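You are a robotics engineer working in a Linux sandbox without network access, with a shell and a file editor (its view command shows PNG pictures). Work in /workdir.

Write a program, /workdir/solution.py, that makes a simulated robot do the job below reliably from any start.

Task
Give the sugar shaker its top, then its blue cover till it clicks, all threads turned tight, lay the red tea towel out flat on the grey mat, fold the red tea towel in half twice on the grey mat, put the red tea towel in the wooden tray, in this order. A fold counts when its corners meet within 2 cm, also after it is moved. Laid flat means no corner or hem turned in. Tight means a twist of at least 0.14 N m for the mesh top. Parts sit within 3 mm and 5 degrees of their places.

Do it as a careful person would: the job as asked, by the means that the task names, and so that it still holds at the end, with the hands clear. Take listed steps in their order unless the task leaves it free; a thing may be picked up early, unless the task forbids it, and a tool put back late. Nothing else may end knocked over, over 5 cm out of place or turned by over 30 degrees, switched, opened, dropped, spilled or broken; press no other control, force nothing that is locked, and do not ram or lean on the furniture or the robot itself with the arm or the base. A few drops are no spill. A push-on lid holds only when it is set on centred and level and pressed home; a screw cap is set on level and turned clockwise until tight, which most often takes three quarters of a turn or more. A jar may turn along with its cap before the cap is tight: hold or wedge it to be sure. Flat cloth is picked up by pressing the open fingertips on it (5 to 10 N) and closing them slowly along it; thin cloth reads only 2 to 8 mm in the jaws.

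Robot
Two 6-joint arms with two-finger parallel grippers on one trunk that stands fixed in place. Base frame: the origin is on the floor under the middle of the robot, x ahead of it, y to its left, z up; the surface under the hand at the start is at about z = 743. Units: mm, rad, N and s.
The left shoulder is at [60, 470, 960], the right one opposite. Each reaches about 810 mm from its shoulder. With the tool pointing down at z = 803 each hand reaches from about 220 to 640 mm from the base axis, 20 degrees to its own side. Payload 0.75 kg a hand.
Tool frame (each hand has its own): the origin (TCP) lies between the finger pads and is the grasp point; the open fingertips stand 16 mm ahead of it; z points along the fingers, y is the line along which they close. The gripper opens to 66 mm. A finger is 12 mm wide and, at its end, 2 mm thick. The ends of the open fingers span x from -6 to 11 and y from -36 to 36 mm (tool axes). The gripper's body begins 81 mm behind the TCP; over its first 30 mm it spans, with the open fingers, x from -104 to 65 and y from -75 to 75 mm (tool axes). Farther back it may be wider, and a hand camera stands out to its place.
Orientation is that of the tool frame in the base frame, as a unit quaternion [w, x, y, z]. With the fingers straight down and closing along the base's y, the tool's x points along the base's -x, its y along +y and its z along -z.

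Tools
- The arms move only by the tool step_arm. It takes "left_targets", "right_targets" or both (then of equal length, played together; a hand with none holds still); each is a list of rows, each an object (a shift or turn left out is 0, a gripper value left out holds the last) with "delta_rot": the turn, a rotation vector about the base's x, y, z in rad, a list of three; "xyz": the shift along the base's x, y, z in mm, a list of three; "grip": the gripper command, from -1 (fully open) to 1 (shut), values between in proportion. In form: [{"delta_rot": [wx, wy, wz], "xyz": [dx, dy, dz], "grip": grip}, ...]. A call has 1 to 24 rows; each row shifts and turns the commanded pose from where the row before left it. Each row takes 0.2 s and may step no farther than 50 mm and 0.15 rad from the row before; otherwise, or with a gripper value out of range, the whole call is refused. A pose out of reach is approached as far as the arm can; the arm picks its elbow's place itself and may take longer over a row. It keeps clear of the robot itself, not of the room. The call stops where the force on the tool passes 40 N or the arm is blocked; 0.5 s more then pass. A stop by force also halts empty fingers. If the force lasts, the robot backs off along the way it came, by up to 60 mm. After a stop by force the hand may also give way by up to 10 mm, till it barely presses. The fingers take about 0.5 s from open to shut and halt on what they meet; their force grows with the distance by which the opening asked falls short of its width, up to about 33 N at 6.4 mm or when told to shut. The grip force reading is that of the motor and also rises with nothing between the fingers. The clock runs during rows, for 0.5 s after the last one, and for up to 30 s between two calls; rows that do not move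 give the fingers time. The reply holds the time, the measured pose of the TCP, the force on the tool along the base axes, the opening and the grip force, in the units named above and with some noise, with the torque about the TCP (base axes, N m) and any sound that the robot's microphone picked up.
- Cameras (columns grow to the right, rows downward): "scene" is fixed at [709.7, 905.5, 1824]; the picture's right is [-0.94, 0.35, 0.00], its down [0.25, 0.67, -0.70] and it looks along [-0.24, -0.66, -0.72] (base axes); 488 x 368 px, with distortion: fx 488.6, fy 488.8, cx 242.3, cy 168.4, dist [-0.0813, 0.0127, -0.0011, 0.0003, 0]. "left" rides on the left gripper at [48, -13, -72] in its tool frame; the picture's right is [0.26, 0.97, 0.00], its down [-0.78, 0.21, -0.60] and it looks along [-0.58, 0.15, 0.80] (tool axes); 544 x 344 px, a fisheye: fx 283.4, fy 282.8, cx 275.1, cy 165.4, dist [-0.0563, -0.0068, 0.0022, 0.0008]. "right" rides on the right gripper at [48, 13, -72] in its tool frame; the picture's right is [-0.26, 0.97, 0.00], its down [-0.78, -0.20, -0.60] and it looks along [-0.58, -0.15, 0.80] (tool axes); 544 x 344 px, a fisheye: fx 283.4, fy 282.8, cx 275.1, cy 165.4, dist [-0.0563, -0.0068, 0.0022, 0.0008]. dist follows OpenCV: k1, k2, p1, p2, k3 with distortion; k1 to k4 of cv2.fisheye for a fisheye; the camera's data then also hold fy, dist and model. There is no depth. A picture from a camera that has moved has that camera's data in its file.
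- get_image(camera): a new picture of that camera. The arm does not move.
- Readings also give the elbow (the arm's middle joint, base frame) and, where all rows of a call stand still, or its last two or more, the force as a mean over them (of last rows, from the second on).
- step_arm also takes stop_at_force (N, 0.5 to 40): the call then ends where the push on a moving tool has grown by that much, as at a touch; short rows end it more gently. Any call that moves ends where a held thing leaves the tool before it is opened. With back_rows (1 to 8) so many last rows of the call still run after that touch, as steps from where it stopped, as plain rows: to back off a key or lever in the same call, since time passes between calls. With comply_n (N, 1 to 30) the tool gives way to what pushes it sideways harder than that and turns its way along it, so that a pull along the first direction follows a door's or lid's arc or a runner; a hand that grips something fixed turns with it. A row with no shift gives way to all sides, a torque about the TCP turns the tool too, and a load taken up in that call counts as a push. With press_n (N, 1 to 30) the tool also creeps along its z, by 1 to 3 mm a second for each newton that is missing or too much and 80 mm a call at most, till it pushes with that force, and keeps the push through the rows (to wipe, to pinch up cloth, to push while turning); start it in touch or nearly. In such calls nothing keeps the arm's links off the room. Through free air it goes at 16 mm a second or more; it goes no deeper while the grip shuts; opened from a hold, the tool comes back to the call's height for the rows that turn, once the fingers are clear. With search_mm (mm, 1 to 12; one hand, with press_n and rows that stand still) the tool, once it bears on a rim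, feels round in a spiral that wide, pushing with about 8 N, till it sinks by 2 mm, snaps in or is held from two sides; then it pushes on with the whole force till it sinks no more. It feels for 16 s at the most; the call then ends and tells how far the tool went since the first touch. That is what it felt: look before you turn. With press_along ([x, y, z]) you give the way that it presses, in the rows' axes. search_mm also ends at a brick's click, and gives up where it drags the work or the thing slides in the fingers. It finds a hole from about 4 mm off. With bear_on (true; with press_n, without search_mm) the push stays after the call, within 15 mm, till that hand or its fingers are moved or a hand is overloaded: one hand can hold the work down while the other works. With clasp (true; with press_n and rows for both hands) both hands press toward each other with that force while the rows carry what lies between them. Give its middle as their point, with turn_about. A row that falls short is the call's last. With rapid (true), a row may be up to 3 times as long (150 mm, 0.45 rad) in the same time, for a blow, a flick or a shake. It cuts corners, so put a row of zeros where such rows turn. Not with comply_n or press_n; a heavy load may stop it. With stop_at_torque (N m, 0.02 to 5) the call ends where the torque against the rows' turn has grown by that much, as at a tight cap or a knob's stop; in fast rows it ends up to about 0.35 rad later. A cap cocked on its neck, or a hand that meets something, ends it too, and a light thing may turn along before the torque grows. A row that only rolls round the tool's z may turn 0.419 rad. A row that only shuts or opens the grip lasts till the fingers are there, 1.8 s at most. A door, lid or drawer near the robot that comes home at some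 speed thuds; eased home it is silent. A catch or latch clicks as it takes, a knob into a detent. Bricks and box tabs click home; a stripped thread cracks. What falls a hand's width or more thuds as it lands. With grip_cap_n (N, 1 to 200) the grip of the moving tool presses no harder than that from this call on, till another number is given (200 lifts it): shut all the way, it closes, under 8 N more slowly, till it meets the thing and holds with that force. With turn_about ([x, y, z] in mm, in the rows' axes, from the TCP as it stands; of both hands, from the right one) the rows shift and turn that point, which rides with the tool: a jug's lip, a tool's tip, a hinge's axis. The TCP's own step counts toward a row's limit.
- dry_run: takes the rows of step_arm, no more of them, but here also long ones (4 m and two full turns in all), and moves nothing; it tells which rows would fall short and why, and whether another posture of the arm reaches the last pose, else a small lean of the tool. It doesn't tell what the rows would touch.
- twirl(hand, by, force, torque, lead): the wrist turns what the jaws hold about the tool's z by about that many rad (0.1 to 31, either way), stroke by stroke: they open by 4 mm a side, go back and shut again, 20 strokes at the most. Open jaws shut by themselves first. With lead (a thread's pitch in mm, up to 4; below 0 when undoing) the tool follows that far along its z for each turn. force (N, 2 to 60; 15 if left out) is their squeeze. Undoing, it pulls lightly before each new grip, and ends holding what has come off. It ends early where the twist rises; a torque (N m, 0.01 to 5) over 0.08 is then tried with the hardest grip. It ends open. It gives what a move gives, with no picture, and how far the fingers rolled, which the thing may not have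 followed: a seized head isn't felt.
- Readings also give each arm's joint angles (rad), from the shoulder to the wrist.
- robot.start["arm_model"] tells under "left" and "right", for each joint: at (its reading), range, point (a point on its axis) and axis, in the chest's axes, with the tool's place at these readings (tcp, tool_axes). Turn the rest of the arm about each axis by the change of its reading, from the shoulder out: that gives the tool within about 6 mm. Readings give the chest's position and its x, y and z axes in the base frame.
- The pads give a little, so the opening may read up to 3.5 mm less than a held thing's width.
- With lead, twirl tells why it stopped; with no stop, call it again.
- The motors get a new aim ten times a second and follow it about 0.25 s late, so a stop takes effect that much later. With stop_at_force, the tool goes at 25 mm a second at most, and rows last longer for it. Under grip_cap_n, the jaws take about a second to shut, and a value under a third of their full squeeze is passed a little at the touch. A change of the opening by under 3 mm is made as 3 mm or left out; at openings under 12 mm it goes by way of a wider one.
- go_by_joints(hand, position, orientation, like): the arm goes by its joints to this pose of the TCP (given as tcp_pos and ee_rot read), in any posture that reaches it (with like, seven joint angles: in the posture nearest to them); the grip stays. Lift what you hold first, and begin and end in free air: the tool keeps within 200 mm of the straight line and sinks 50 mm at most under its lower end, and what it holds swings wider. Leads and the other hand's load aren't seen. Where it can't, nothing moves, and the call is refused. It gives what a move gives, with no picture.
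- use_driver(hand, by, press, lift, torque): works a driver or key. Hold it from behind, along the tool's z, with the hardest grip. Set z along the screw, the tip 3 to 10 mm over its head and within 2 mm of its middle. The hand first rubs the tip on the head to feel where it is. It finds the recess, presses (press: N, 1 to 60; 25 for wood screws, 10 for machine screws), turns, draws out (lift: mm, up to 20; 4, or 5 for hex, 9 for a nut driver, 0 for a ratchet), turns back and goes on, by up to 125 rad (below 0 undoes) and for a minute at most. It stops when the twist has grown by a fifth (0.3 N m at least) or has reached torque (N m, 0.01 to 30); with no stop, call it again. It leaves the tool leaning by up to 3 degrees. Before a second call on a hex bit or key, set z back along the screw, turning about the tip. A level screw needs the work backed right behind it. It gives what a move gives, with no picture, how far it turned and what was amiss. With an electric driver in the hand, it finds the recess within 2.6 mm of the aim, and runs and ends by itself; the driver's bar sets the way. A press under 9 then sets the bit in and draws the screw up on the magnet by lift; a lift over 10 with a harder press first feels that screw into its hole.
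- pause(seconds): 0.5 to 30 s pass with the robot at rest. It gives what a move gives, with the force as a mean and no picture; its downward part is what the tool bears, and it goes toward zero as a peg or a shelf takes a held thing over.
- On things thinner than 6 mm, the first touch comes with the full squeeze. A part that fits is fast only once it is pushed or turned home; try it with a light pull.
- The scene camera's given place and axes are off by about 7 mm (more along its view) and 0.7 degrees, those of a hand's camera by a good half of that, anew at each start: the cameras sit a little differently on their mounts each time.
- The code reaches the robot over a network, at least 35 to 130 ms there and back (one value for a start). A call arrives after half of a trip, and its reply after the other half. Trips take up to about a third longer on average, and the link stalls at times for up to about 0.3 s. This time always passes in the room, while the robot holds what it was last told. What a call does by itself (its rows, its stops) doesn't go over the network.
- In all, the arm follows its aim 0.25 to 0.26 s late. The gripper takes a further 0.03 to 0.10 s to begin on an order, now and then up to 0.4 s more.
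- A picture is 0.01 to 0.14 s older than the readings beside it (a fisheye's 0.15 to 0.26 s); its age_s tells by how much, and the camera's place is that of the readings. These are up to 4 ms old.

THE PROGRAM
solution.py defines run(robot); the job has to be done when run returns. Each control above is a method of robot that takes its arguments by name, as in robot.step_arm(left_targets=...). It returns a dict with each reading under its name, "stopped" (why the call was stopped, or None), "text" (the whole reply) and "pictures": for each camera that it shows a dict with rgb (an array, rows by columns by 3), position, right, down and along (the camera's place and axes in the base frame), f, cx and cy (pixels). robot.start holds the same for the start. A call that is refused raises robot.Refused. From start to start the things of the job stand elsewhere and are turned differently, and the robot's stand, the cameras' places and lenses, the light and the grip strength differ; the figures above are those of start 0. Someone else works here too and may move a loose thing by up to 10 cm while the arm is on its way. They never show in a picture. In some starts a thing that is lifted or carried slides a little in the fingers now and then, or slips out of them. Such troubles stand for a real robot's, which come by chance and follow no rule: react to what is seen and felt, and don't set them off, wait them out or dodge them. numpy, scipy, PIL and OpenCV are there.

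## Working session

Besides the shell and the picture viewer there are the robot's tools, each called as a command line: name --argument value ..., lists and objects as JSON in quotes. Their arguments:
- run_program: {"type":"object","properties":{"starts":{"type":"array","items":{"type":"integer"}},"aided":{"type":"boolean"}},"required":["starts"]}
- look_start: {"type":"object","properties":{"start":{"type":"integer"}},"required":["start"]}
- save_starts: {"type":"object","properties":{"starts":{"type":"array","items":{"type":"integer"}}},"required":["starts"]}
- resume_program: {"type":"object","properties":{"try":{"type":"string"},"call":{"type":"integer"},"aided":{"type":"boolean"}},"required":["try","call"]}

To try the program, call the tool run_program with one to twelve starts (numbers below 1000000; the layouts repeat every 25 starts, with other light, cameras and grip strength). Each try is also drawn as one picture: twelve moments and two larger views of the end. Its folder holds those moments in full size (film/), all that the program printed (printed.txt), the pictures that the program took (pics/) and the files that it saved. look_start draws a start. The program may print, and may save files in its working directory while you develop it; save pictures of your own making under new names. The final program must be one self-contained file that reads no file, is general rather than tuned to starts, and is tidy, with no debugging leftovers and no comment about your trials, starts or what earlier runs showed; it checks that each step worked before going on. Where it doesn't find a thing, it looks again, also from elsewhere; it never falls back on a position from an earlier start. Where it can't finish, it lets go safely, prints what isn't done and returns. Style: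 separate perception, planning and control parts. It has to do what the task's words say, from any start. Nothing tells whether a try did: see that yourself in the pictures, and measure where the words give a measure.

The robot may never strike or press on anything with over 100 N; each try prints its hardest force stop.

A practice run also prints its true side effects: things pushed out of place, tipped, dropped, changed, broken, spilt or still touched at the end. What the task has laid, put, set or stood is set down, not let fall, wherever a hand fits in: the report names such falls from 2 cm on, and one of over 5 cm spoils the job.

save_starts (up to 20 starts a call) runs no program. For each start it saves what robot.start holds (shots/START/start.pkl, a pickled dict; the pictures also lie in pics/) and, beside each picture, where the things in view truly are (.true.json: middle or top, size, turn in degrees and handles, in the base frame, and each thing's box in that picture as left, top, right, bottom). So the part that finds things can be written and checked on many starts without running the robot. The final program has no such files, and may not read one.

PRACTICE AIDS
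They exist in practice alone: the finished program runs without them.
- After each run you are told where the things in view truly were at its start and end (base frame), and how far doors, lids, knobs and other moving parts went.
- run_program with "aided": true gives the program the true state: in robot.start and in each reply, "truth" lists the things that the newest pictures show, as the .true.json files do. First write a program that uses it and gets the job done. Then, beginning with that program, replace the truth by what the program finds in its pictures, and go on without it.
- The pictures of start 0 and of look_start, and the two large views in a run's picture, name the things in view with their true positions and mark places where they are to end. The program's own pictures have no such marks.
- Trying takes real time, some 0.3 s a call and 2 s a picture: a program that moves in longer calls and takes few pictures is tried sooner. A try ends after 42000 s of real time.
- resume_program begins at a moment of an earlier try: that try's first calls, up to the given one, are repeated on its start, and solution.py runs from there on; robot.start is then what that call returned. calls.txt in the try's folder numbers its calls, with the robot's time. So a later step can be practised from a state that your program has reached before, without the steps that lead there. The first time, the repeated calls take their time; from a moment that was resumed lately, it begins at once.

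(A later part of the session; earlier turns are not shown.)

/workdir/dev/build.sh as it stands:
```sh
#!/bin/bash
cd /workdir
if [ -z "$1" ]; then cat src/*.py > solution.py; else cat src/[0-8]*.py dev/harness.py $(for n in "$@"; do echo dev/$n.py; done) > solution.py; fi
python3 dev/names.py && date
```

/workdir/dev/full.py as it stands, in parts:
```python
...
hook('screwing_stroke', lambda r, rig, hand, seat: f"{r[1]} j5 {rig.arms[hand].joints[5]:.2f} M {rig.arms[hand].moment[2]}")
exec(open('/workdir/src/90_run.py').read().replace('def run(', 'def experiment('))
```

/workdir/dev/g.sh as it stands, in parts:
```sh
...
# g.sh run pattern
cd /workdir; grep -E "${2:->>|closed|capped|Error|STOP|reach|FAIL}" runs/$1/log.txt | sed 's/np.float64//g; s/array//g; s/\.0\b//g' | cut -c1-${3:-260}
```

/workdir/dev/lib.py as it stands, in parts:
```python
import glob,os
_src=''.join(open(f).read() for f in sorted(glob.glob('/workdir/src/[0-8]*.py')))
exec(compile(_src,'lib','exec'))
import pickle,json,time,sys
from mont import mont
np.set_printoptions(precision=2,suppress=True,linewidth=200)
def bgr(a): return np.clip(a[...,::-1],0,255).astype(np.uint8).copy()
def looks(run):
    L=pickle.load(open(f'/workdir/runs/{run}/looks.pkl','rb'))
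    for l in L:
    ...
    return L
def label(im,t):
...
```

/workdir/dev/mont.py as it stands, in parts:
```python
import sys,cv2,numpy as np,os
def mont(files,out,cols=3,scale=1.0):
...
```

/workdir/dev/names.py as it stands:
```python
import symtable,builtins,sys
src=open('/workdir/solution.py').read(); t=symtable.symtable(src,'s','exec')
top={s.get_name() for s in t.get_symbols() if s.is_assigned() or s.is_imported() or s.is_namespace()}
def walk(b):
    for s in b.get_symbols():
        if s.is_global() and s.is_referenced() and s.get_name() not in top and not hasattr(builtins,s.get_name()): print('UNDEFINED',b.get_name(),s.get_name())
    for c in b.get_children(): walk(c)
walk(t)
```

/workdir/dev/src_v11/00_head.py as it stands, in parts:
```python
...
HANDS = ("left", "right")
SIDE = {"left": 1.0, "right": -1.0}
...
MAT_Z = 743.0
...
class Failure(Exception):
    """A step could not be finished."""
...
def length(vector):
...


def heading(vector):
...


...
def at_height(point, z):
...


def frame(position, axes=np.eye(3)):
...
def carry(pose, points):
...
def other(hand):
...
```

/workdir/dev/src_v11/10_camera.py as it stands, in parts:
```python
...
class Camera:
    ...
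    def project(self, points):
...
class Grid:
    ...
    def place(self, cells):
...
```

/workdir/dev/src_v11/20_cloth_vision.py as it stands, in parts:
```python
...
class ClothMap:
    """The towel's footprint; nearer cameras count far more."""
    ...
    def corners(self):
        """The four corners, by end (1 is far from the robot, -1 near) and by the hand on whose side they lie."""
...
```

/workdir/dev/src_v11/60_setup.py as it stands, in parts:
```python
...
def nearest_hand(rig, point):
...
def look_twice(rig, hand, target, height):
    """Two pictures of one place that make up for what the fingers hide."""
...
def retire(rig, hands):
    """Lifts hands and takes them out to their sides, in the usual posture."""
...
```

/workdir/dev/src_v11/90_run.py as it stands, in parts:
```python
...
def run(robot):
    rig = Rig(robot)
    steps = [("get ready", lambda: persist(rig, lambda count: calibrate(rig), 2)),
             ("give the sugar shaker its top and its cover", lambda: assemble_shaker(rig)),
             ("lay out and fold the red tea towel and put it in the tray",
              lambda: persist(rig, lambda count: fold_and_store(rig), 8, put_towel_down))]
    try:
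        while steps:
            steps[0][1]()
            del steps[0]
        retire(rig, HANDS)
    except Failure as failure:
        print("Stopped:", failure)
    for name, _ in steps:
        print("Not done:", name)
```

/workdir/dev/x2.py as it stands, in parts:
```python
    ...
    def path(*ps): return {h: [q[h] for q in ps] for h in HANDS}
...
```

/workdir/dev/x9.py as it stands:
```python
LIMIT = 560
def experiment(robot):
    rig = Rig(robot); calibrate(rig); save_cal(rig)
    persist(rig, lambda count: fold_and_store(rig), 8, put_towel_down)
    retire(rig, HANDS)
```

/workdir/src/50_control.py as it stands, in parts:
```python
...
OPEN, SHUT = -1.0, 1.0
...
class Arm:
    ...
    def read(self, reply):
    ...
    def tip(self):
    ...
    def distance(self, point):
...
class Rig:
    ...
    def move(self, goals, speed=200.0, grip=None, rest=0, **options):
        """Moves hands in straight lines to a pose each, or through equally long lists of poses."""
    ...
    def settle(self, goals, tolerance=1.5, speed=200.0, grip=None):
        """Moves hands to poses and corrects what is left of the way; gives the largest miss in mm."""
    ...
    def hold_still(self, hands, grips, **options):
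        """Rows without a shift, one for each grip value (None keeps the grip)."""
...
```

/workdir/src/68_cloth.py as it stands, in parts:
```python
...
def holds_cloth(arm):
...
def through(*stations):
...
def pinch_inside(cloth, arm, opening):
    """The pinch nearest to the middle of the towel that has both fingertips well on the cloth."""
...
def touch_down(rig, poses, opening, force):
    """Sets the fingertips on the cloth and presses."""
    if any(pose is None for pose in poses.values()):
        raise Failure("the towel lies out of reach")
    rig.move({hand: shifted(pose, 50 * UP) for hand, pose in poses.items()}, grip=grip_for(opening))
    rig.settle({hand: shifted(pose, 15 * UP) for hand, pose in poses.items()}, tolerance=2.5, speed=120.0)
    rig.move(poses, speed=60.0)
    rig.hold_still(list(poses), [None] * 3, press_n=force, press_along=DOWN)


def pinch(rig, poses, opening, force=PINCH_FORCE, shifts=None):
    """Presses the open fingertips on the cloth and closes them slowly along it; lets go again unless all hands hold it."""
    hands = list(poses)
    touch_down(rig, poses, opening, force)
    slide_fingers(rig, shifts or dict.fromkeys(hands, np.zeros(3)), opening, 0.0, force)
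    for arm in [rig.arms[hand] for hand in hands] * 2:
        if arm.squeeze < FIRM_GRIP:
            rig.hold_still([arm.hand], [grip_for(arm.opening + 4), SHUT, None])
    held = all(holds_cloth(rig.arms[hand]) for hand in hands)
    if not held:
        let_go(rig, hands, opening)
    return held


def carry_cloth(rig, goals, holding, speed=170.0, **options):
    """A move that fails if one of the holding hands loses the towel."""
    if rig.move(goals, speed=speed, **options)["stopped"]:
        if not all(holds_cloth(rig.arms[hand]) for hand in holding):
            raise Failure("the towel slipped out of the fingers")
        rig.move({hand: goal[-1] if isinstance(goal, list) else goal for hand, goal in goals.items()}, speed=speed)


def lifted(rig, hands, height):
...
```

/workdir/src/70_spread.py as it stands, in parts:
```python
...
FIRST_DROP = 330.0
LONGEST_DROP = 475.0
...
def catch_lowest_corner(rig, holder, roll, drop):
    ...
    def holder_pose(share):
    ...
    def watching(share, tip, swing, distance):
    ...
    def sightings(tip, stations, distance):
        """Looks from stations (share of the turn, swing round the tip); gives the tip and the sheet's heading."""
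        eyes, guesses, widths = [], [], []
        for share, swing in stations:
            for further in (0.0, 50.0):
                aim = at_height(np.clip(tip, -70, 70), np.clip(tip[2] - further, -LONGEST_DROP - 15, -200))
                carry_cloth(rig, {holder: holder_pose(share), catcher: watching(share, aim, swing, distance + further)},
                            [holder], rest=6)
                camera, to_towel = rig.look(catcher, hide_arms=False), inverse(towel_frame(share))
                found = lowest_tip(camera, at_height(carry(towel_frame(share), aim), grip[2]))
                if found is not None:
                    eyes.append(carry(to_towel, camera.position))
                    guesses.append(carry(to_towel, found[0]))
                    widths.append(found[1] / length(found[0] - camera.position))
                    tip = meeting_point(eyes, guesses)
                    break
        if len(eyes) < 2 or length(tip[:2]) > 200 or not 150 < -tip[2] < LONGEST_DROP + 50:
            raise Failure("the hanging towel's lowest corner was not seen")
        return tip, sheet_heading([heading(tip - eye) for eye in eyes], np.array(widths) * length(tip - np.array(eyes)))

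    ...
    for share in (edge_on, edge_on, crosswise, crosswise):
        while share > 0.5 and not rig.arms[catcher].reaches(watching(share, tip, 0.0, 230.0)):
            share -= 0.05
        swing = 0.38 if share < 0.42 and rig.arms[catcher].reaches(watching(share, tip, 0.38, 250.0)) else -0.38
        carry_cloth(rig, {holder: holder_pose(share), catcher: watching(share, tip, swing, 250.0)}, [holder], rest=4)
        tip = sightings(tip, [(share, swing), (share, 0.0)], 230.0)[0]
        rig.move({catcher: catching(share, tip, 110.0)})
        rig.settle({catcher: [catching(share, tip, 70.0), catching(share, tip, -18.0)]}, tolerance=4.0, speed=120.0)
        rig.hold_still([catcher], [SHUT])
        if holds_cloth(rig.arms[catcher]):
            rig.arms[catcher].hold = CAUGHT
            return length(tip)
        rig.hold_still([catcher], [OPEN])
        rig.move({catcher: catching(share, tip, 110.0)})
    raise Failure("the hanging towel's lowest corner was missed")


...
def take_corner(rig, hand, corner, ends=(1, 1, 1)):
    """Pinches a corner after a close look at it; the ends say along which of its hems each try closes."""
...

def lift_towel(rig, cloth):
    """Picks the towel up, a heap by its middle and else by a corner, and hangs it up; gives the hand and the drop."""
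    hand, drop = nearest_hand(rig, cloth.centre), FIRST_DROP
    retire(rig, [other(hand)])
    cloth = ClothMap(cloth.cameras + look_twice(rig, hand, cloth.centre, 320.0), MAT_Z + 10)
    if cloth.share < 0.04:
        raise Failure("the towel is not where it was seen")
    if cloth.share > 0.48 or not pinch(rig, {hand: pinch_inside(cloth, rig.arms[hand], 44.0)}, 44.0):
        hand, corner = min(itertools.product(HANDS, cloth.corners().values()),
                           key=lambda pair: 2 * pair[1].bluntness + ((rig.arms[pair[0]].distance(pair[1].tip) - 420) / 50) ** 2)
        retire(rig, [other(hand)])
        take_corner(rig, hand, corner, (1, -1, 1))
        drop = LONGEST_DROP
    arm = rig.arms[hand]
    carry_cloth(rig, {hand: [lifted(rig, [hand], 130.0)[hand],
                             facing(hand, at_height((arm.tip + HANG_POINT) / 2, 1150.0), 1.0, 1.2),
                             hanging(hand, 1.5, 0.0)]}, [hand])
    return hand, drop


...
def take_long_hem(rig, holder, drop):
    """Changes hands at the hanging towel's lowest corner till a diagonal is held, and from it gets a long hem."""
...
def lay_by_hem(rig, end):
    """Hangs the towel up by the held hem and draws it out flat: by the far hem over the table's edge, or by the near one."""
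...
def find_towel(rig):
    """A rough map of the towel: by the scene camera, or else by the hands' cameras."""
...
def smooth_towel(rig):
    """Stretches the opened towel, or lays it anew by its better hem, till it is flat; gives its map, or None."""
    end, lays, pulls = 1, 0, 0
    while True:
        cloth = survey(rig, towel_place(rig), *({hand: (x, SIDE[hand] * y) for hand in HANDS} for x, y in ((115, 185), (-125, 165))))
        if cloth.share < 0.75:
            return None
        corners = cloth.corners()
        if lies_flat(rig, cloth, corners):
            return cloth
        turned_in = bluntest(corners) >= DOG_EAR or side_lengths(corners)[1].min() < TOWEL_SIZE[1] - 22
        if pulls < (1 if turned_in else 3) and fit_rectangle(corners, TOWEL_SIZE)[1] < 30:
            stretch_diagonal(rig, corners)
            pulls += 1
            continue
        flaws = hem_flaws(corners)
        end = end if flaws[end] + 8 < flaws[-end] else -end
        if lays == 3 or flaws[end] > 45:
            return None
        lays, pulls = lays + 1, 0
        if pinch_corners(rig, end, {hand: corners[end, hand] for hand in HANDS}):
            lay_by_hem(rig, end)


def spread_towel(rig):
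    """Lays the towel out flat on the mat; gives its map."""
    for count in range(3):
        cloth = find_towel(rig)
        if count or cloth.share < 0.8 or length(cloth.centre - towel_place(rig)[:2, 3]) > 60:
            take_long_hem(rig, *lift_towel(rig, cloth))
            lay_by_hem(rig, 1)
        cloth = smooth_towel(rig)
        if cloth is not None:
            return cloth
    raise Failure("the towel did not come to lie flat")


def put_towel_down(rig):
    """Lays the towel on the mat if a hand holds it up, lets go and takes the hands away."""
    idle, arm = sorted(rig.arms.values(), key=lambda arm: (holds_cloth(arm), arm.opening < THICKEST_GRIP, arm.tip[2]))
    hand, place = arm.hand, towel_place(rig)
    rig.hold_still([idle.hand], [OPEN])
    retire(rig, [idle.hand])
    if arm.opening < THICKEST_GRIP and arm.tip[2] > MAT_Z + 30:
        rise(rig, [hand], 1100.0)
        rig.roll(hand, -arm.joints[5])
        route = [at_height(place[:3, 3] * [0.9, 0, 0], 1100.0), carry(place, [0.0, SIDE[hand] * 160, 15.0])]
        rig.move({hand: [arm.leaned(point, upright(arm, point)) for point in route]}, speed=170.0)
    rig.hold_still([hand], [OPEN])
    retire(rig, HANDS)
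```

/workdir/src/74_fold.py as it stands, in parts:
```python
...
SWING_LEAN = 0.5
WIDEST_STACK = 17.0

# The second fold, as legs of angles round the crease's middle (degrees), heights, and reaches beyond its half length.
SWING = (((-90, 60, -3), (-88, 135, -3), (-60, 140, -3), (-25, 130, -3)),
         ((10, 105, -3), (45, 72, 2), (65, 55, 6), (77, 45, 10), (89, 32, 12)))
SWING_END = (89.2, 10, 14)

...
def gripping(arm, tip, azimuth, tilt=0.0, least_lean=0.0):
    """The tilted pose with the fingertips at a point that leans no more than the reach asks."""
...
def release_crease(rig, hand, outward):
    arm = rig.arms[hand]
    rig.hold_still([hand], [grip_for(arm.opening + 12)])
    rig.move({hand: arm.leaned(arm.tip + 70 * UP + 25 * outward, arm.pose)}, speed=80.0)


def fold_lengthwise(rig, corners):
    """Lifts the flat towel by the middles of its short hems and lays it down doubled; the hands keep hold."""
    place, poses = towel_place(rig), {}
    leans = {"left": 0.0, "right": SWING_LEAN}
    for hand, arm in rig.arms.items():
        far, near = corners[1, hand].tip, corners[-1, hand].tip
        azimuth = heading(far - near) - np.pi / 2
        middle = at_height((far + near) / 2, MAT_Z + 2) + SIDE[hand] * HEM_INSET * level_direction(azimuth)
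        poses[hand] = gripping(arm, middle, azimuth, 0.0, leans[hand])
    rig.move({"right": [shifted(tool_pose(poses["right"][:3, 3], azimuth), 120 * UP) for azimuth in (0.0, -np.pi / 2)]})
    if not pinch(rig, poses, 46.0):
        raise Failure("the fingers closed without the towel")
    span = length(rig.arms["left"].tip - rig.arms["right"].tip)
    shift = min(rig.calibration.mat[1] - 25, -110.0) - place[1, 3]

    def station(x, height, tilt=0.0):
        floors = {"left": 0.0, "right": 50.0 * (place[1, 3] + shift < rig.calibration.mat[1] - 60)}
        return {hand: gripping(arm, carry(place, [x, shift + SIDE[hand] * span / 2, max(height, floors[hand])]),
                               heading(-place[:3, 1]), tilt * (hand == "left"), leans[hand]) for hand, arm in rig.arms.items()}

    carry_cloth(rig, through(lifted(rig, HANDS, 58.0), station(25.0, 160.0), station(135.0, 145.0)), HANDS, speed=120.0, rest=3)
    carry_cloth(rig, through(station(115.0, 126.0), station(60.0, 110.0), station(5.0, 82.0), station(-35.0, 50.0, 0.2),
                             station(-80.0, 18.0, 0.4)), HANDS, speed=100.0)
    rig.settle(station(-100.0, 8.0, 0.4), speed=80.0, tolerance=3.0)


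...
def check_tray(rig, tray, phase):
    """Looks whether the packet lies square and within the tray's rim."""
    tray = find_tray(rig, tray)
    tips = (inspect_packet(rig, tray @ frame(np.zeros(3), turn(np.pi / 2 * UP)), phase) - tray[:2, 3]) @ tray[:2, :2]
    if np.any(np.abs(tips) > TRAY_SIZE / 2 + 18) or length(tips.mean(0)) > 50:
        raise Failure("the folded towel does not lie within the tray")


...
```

```bash
cd /workdir && python3 - <<'E'
import sys; sys.path.insert(0,'dev'); from ed import sub
f='src/74_fold.py'
sub(f,"""    shift = min(rig.calibration.mat[1] - 25, -110.0) - place[1, 3]

    def station(x, height, tilt=0.0):
        floors = {"left": 0.0, "right": 50.0 * (place[1, 3] + shift < rig.calibration.mat[1] - 60)}
        return {hand: gripping(arm, carry(place, [x, shift + SIDE[hand] * span / 2, max(height, floors[hand])]),
                               heading(-place[:3, 1]), tilt * (hand == "left"), leans[hand]) for hand, arm in rig.arms.items()}

    carry_cloth(rig, through(lifted(rig, HANDS, 58.0), station(25.0, 160.0), station(135.0, 145.0)), HANDS, speed=120.0, rest=3)
    carry_cloth(rig, through(station(115.0, 126.0), station(60.0, 110.0), station(5.0, 82.0), station(-35.0, 50.0, 0.2),
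                             station(-80.0, 18.0, 0.4)), HANDS, speed=100.0)
    rig.settle(station(-100.0, 8.0, 0.4), speed=80.0, tolerance=3.0)
""","""    shift = np.clip(rig.calibration.mat[1] - 50, -135.0, -20.0) - place[1, 3]

    def station(x, height, *tilts):
        return {hand: gripping(rig.arms[hand], carry(place, [x, shift + SIDE[hand] * span / 2, height]),
                               heading(-place[:3, 1]), tilt, leans[hand]) for hand, tilt in zip(HANDS, tilts)}

    hanging_up, laying = ([station(*point) for point in leg] for leg in DRAPE)
    carry_cloth(rig, through(lifted(rig, HANDS, 58.0), *hanging_up), HANDS, speed=120.0, rest=3)
    carry_cloth(rig, through(*laying), HANDS, speed=100.0)
    rig.settle(station(*DRAPE_END), speed=80.0, tolerance=3.0)
""")
sub(f,"""# The second fold, as legs""","""# The first fold, as legs of places ahead of the towel's middle, heights, and tilts of the left and the right hand; the hems
# come down at a flat angle, so that they trail.
DRAPE = (((10, 165, 0, 0), (135, 155, 0.45, 0.3)),
         ((122, 129, 0.4, 0.25), (60, 110, 0.15, 0), (5, 82, 0, 0), (-35, 50, 0.2, 0), (-80, 18, 0.4, 0)))
DRAPE_END = (-100, 8, 0.4, 0)

# The second fold, as legs""")
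sub(f,"(89, 32, 12)","(88.5, 32, 12)"); sub(f,"(89.2, 10, 14)","(88.6, 10, 14)")
sub(f,"WIDEST_STACK = 17.0","WIDEST_STACK = 15.5")
sub(f,"length(tips.mean(0)) > 50","length(tips.mean(0)) > 58")
f='src/68_cloth.py'
sub(f,"""    if any(pose is None for pose in poses.values()):
        raise Failure("the towel lies out of reach")
""","")
sub(f,"""    hands = list(poses)
    touch_down""","""    hands = list(poses)
    if any(pose is None for pose in poses.values()):
        return False
    touch_down""")
f='src/70_spread.py'
s=open(f).read(); a=s.index("def lift_towel"); b=s.index("    arm = rig.arms[hand]\n    carry_cloth(rig, {hand: [lifted")
s=s[:a]+'''def take_by_middle(rig, cloth):
    hand = nearest_hand(rig, cloth.centre)
    retire(rig, [other(hand)])
    if not pinch(rig, {hand: pinch_inside(cloth, rig.arms[hand], 44.0)}, 44.0):
        raise Failure("the fingers closed without the towel")
    return hand, FIRST_DROP


def take_by_corner(rig, cloth):
    hand, corner = min(itertools.product(HANDS, cloth.corners().values()),
                       key=lambda pair: 2 * pair[1].bluntness + ((rig.arms[pair[0]].distance(pair[1].tip) - 420) / 50) ** 2)
    retire(rig, [other(hand)])
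    take_corner(rig, hand, corner, (1, -1, 1))
    return hand, LONGEST_DROP


def lift_towel(rig, cloth):
    """Picks the towel up, a heap by its middle and else by a corner, and hangs it up; gives the hand and the drop."""
    hand = nearest_hand(rig, cloth.centre)
    retire(rig, [other(hand)])
    cloth = ClothMap(cloth.cameras + look_twice(rig, hand, cloth.centre, 320.0), MAT_Z + 10)
    if cloth.share < 0.04:
        raise Failure("the towel is not where it was seen")
    first, second = (take_by_middle, take_by_corner) if cloth.share < 0.48 else (take_by_corner, take_by_middle)
    try:
        hand, drop = first(rig, cloth)
    except Failure:
        hand, drop = second(rig, cloth)
'''+s[b:]
a=s.index("def spread_towel"); b=s.index("def put_towel_down")
s=s[:a]+'''def spread_towel(rig):
    """Lays the towel out flat on the mat; gives its map."""
    take_long_hem(rig, *lift_towel(rig, find_towel(rig)))
    lay_by_hem(rig, 1)
    return smooth_towel(rig)


'''+s[b:]
open(f,'w').write(s)
sub(f,"gives its map, or None.","gives its map.")
sub(f,"""        if cloth.share < 0.75:
            return None
""","""        if cloth.share < 0.75:
            raise Failure("the towel did not open")
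""")
sub(f,"""flaws[end] > 45:
            return None""","""flaws[end] > 45:
            raise Failure("the towel did not come to lie flat")""")
sub('src/90_run.py',"8, put_towel_down","12, put_towel_down")
E
for s in 181 184; do grep -n "look\|>>" runs/066_start$s/log.txt | sed 's/| can.*//; s/can .*| towel/towel/' | sed -n '9,24p' | cut -c1-220; done
```

```text
37:[50 72s] look 7 right sightings towel own [[373, 54, 877], [357, 11, 934], [442, -61, 1189], [429, 49, 1039]] top 1241.0 open 0.1
39:[52 74s] look 8 right sightings towel own [[374, 55, 877], [359, 11, 934], [444, -60, 1189], [431, 50, 1039]] top 1241.0 open 0.1
44:[57 80s] look 9 scene truth towel own [[373, 54, 877], [370, 32, 934], [444, -59, 1189], [428, 60, 1041]] top 1241.0 open 0.1
45:[57 80s] >> < catch_lowest_corner span 339 l:w2.8 tip[ 391    1 1212] c2@82 r:w1.5 tip[373  73 892] c0@23
52:[64 95s] look 10 left sightings towel own [[389, -24, 1306], [333, -6, 1085], [368, 85, 838], [449, -24, 923]] top 1309.0 open 0.1
54:[66 97s] look 11 left sightings towel own [[388, -25, 1308], [332, -6, 1087], [366, 84, 841], [448, -27, 925]] top 1311.0 open 0.1
56:[68 100s] look 12 left sightings towel own [[371, -21, 1313], [431, -47, 1070], [387, -47, 826], [325, 59, 933]] top 1315.0 open 0.09
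58:[70 104s] look 13 left sightings towel own [[367, -9, 1318], [319, 43, 1044], [407, 72, 825], [440, -52, 930]] top 1318.0 open 0.1
61:[73 110s] look 14 left sightings towel own [[397, -26, 1311], [322, -60, 1049], [295, 22, 837], [438, 43, 942]] top 1311.0 open 0.11
63:[75 112s] look 15 left sightings towel own [[395, -28, 1320], [317, -61, 1058], [294, 25, 845], [438, 37, 950]] top 1320.0 open 0.1
65:[77 114s] look 16 left sightings towel own [[395, -27, 1315], [320, -62, 1053], [294, 23, 840], [437, 40, 945]] top 1315.0 open 0.1
67:[79 117s] look 17 left sightings towel own [[395, -27, 1316], [319, -60, 1054], [295, 24, 841], [438, 40, 946]] top 1316.0 open 0.1
68:[79 117s] >> < catch_lowest_corner FAILED the hanging towel's lowest corner was not seen
69:[79 117s] >> PRINT Setback: the hanging towel's lowest corner was not seen
78:[87 136s] >> < put_towel_down 
80:[89 137s] look 18 scene find_towel towel own [[457, -206, 755], [409, -68, 744], [398, 7, 744], [394, -25, 749]] top 811.0 open 0.21
38:[51 84s] look 7 right sightings towel own [[324, -7, 902], [444, -21, 1015], [396, -48, 1189], [413, -46, 1031]] top 1248.0 open 0.09
40:[53 86s] look 8 right sightings towel own [[325, -6, 902], [446, -17, 1015], [399, -45, 1188], [415, -43, 1030]] top 1248.0 open 0.09
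45:[58 97s] look 9 scene truth towel own [[329, 2, 899], [442, -20, 1014], [399, -46, 1189], [413, -45, 1030]] top 1248.0 open 0.09
46:[58 97s] >> < catch_lowest_corner span 316 l:w3.7 tip[ 392    1 1209] c2@49 r:w1.9 tip[333  43 918] c0@42
53:[65 112s] look 10 left sightings towel own [[329, 266, 741], [376, 55, 744], [295, 30, 747], [404, 32, 744]] top 815.0 open 0.26
55:[67 114s] look 11 left sightings towel own [[329, 266, 741], [376, 55, 744], [295, 30, 747], [404, 32, 744]] top 815.0 open 0.26
57:[69 118s] look 12 left sightings towel own [[329, 266, 741], [376, 55, 744], [295, 30, 747], [404, 32, 744]] top 815.0 open 0.26
59:[71 120s] look 13 left sightings towel own [[329, 266, 741], [376, 55, 744], [295, 30, 747], [404, 32, 744]] top 815.0 open 0.26
61:[73 123s] look 14 left sightings towel own [[329, 266, 741], [376, 55, 744], [295, 30, 747], [404, 32, 744]] top 815.0 open 0.26
63:[75 126s] look 15 left sightings towel own [[329, 266, 741], [376, 55, 744], [295, 30, 747], [404, 32, 744]] top 815.0 open 0.26
64:[75 126s] >> < catch_lowest_corner FAILED the hanging towel's lowest corner was not seen
65:[75 126s] >> PRINT Setback: the hanging towel's lowest corner was not seen
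74:[83 144s] >> < put_towel_down 
76:[85 145s] look 16 scene find_towel towel own [[329, 266, 741], [376, 55, 744], [295, 30, 747], [404, 32, 744]] top 815.0 open 0.26
78:[87 149s] look 17 left lift_towel towel own [[329, 266, 741], [376, 55, 744], [295, 30, 747], [404, 32, 744]] top 815.0 open 0.26
80:[89 152s] look 18 left lift_towel towel own [[329, 266, 741], [376, 55, 744], [295, 30, 747], [404, 32, 744]] top 815.0 open 0.26
```

```bash
cd /workdir/dev && sed -n '41,52p' ../runs/066_start184/log.txt | cut -c1-330; python3 - <<'E'
from lib import *
L=looks('066_start181'); ims=[]
for i in range(10,18):
    l=L[i]; im=bgr(l['cam'].rgb*(0.5+0.5*l['cam'].clear[...,None]))
    for k,u in enumerate(l['cam'].project(l['corners'])): cv2.circle(im,tuple(u.round().astype(int)),3,(0,255,0),1)
    ims.append(label(im,str(i)))
mont(ims,'/workdir/view/a.png',4,0.7)
E
```

```text
[54 88s]    . step_arm  [3] 3.8s r p[345.0, -100.8, 929.1] F[1.2, 0.1, 2.2] M[-0.14, -0.07, -0.04] w66.0 g0.0 
[55 90s]    . step_arm  [8] 7.3s r p[328.8, 27.2, 926.8] F[-3.6, -4.6, 1.8] M[0.03, -0.02, 0.15] w66.0 g0.1 
[56 96s]    . step_arm  [1] 17.3s r p[329.4, 27.9, 926.7] F[-3.9, -5.0, 2.0] M[0.02, 0.0, 0.07] w1.9 g0.0 
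[57 97s]    . pause {'seconds': 0.5} [] 3.5s l p[382.4, 10.6, 1214.2] F[-0.9, 2.3, -3.8] M[-0.06, -0.08, -0.08] w3.7 g20.3 r p[329.4, 27.9, 926.7] F[-4.8, -5.3, 2.4] M[0.0, 0.05, 0.14] w1.9 g0.0 
[58 97s] look 9 scene truth can [617, -393, 781] y-74 t0 | top [700, -420, 750] y-77 t0 | cover [665, 281, 746] y-110 t0 | towel own [[329, 2, 899], [442, -20, 1014], [399, -46, 1189], [413, -45, 1030]] top 1248.0 open 0.09
[58 97s] >> < catch_lowest_corner span 316 l:w3.7 tip[ 392    1 1209] c2@49 r:w1.9 tip[333  43 918] c0@42
[59 100s]    . step_arm  [13, 13] 11.2s l p[385.7, 116.3, 1120.1] F[-7.4, 5.3, -6.7] M[-0.15, -0.03, 0.08] w3.7 g20.0 r p[389.9, -128.1, 1113.4] F[-6.1, -4.8, -5.5] M[0.13, -0.05, 0.01] w0.0 g21.6 
[60 101s]    . step_arm  [1] 2.9s l p[385.9, 117.2, 1119.9] F[-8.3, 7.2, -5.4] M[-0.06, -0.15, 0.05] w66.0 g0.1 
[61 103s]    . step_arm  [6] 1.5s l p[391.3, 301.4, 1099.1] F[7.6, -1.0, 2.8] M[0.01, -0.1, 0.12] w66.0 g0.1 
[62 108s]    . step_arm  [18] 2.7s r p[387.8, -14.8, 1298.9] F[-6.6, -5.2, -5.6] M[0.04, -0.07, -0.14] w0.0 g20.8 
[63 108s]    . step_arm  [1] 0.5s l p[390.9, 302.0, 1098.9] F[6.2, -1.1, 2.5] M[0.03, -0.12, 0.08] w66.0 g0.1 
[64 112s]    . step_arm  [15, 15] 2.0s l p[480.7, 158.1, 881.6] F[-9.3, 3.0, 0.4] M[0.07, -0.13, 0.09] w66.0 g0.1 r p[386.6, -14.3, 1300.9] F[2.6, 2.7, 0.7] M[-0.05, -0.01, 0.01] w0.0 g21.6 
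```

View /workdir/view/a.png

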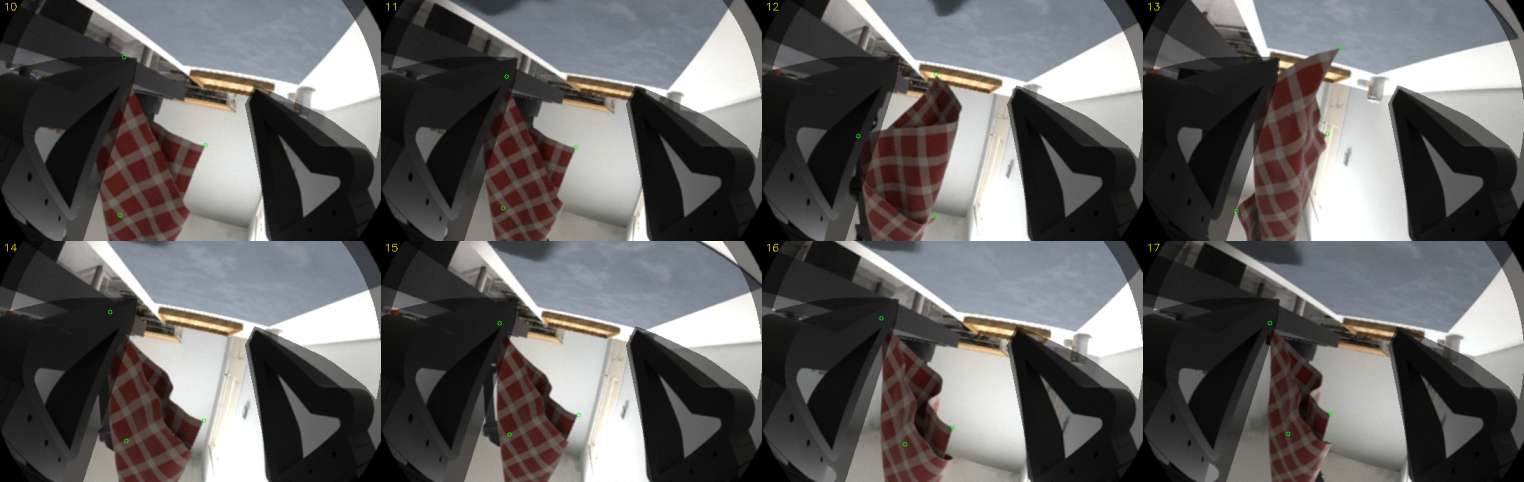

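```bash
cd /workdir && grep -h "catch_lowest_corner span" runs/06*/log.txt | grep -o "w[0-9.]* " | sort -k1.2n | uniq -c | head -12; python3 - <<'E'
import sys; sys.path.insert(0,'dev'); from ed import sub
f='src/70_spread.py'
sub(f,"""            for further in (0.0, 50.0):
                aim = at_height(np.clip(tip, -70, 70), np.clip(tip[2] - further, -LONGEST_DROP - 15, -200))
                carry_cloth(rig, {holder: holder_pose(share), catcher: watching(share, aim, swing, distance + further)},
                            [holder], rest=6)
""","""            for further, aside in ((0.0, 0.0), (50.0, 0.0), (30.0, 40.0), (30.0, -40.0)):
                aim = at_height(np.clip(tip, -70, 70), np.clip(tip[2] - further, -LONGEST_DROP - 15, -200))
                view = watching(share, aim, swing, distance + further) @ frame([0.0, aside, 0.0])
                carry_cloth(rig, {holder: holder_pose(share), catcher: view}, [holder], rest=6)
""")
sub(f,"rig.hold_still([catcher], [SHUT])","rig.hold_still([catcher], [SHUT, None, None])")
f='src/68_cloth.py'
sub(f,"""    if rig.move(goals, speed=speed, **options)["stopped"]:
        if not all(holds_cloth(rig.arms[hand]) for hand in holding):
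            raise Failure("the towel slipped out of the fingers")
        rig.move(""","""    stopped = rig.move(goals, speed=speed, **options)["stopped"]
    if not all(holds_cloth(rig.arms[hand]) for hand in holding):
        raise Failure("the towel slipped out of the fingers")
    if stopped:
        rig.move(""")
E
grep -h "step_arm  \[1\]" runs/066*/log.txt | grep -E "w[0-3]\.[0-9] g" | awk '{print $2,$6,$(NF-1),$NF}' | head -40 | tr '\n' ';'
```

```text
      1 w0.3 
      1 w0.4 
      1 w0.5 
      1 w0.6 
      1 w0.8 
      3 w0.9 
      4 w1.0 
      5 w1.1 
      7 w1.2 
     15 w1.3 
     21 w1.4 
     29 w1.5 
55s] 3.6s w3.6 g32.5;78s] 3.9s w1.3 g32.7;113s] 2.5s w1.3 g33.0;77s] 4.1s w1.7 g32.4;114s] 3.4s w1.4 g33.2;366s] 2.8s w1.9 g32.9;407s] 4.0s w1.4 g31.8;55s] 3.7s w2.7 g25.5;82s] 6.1s w1.5 g24.9;121s] 13.6s w0.0 g13.1;135s] 4.4s w2.1 g24.9;81s] 5.1s w1.3 g33.5;116s] 3.0s w1.8 g33.4;84s] 4.8s w2.0 g32.8;122s] 10.8s w0.4 g11.7;84s] 4.9s w2.0 g26.1;119s] 2.4s w1.7 g25.3;386s] 4.1s w2.0 g26.0;422s] 2.7s w1.7 g26.2;79s] 5.4s w1.8 g23.1;115s] 2.4s w1.5 g23.2;165s] 2.3s w1.8 g22.6;216s] 2.3s w1.9 g23.3;79s] 4.6s w1.5 g32.9;187s] 2.9s w1.8 g32.6;226s] 12.0s w2.0 g5.1;81s] 4.8s w1.8 g33.0;121s] 10.9s w1.8 g3.4;334s] 2.4s w1.7 g33.0;371s] 2.9s w1.8 g33.2;421s] 2.1s w1.6 g32.9;83s] 6.2s w1.8 g33.3;117s] 1.9s w2.0 g32.9;218s] 1.7s w0.0 g26.0;336s] 2.6s w2.0 g33.4;360s] 2.1s w1.8 g32.9;394s] 2.4s w1.8 g33.2;96s] 17.3s w1.9 g0.0;195s] 3.5s w1.9 g26.8;233s] 2.6s w1.6 g27.4;
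```

```bash
cd /workdir && sed -i 's/LIMIT = 560/LIMIT = 440/' dev/x9.py && sed -i 's/, 8, put/, 12, put/' dev/x9.py && dev/build.sh hooks hooks2 x9
```

```text
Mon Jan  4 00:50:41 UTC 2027
```

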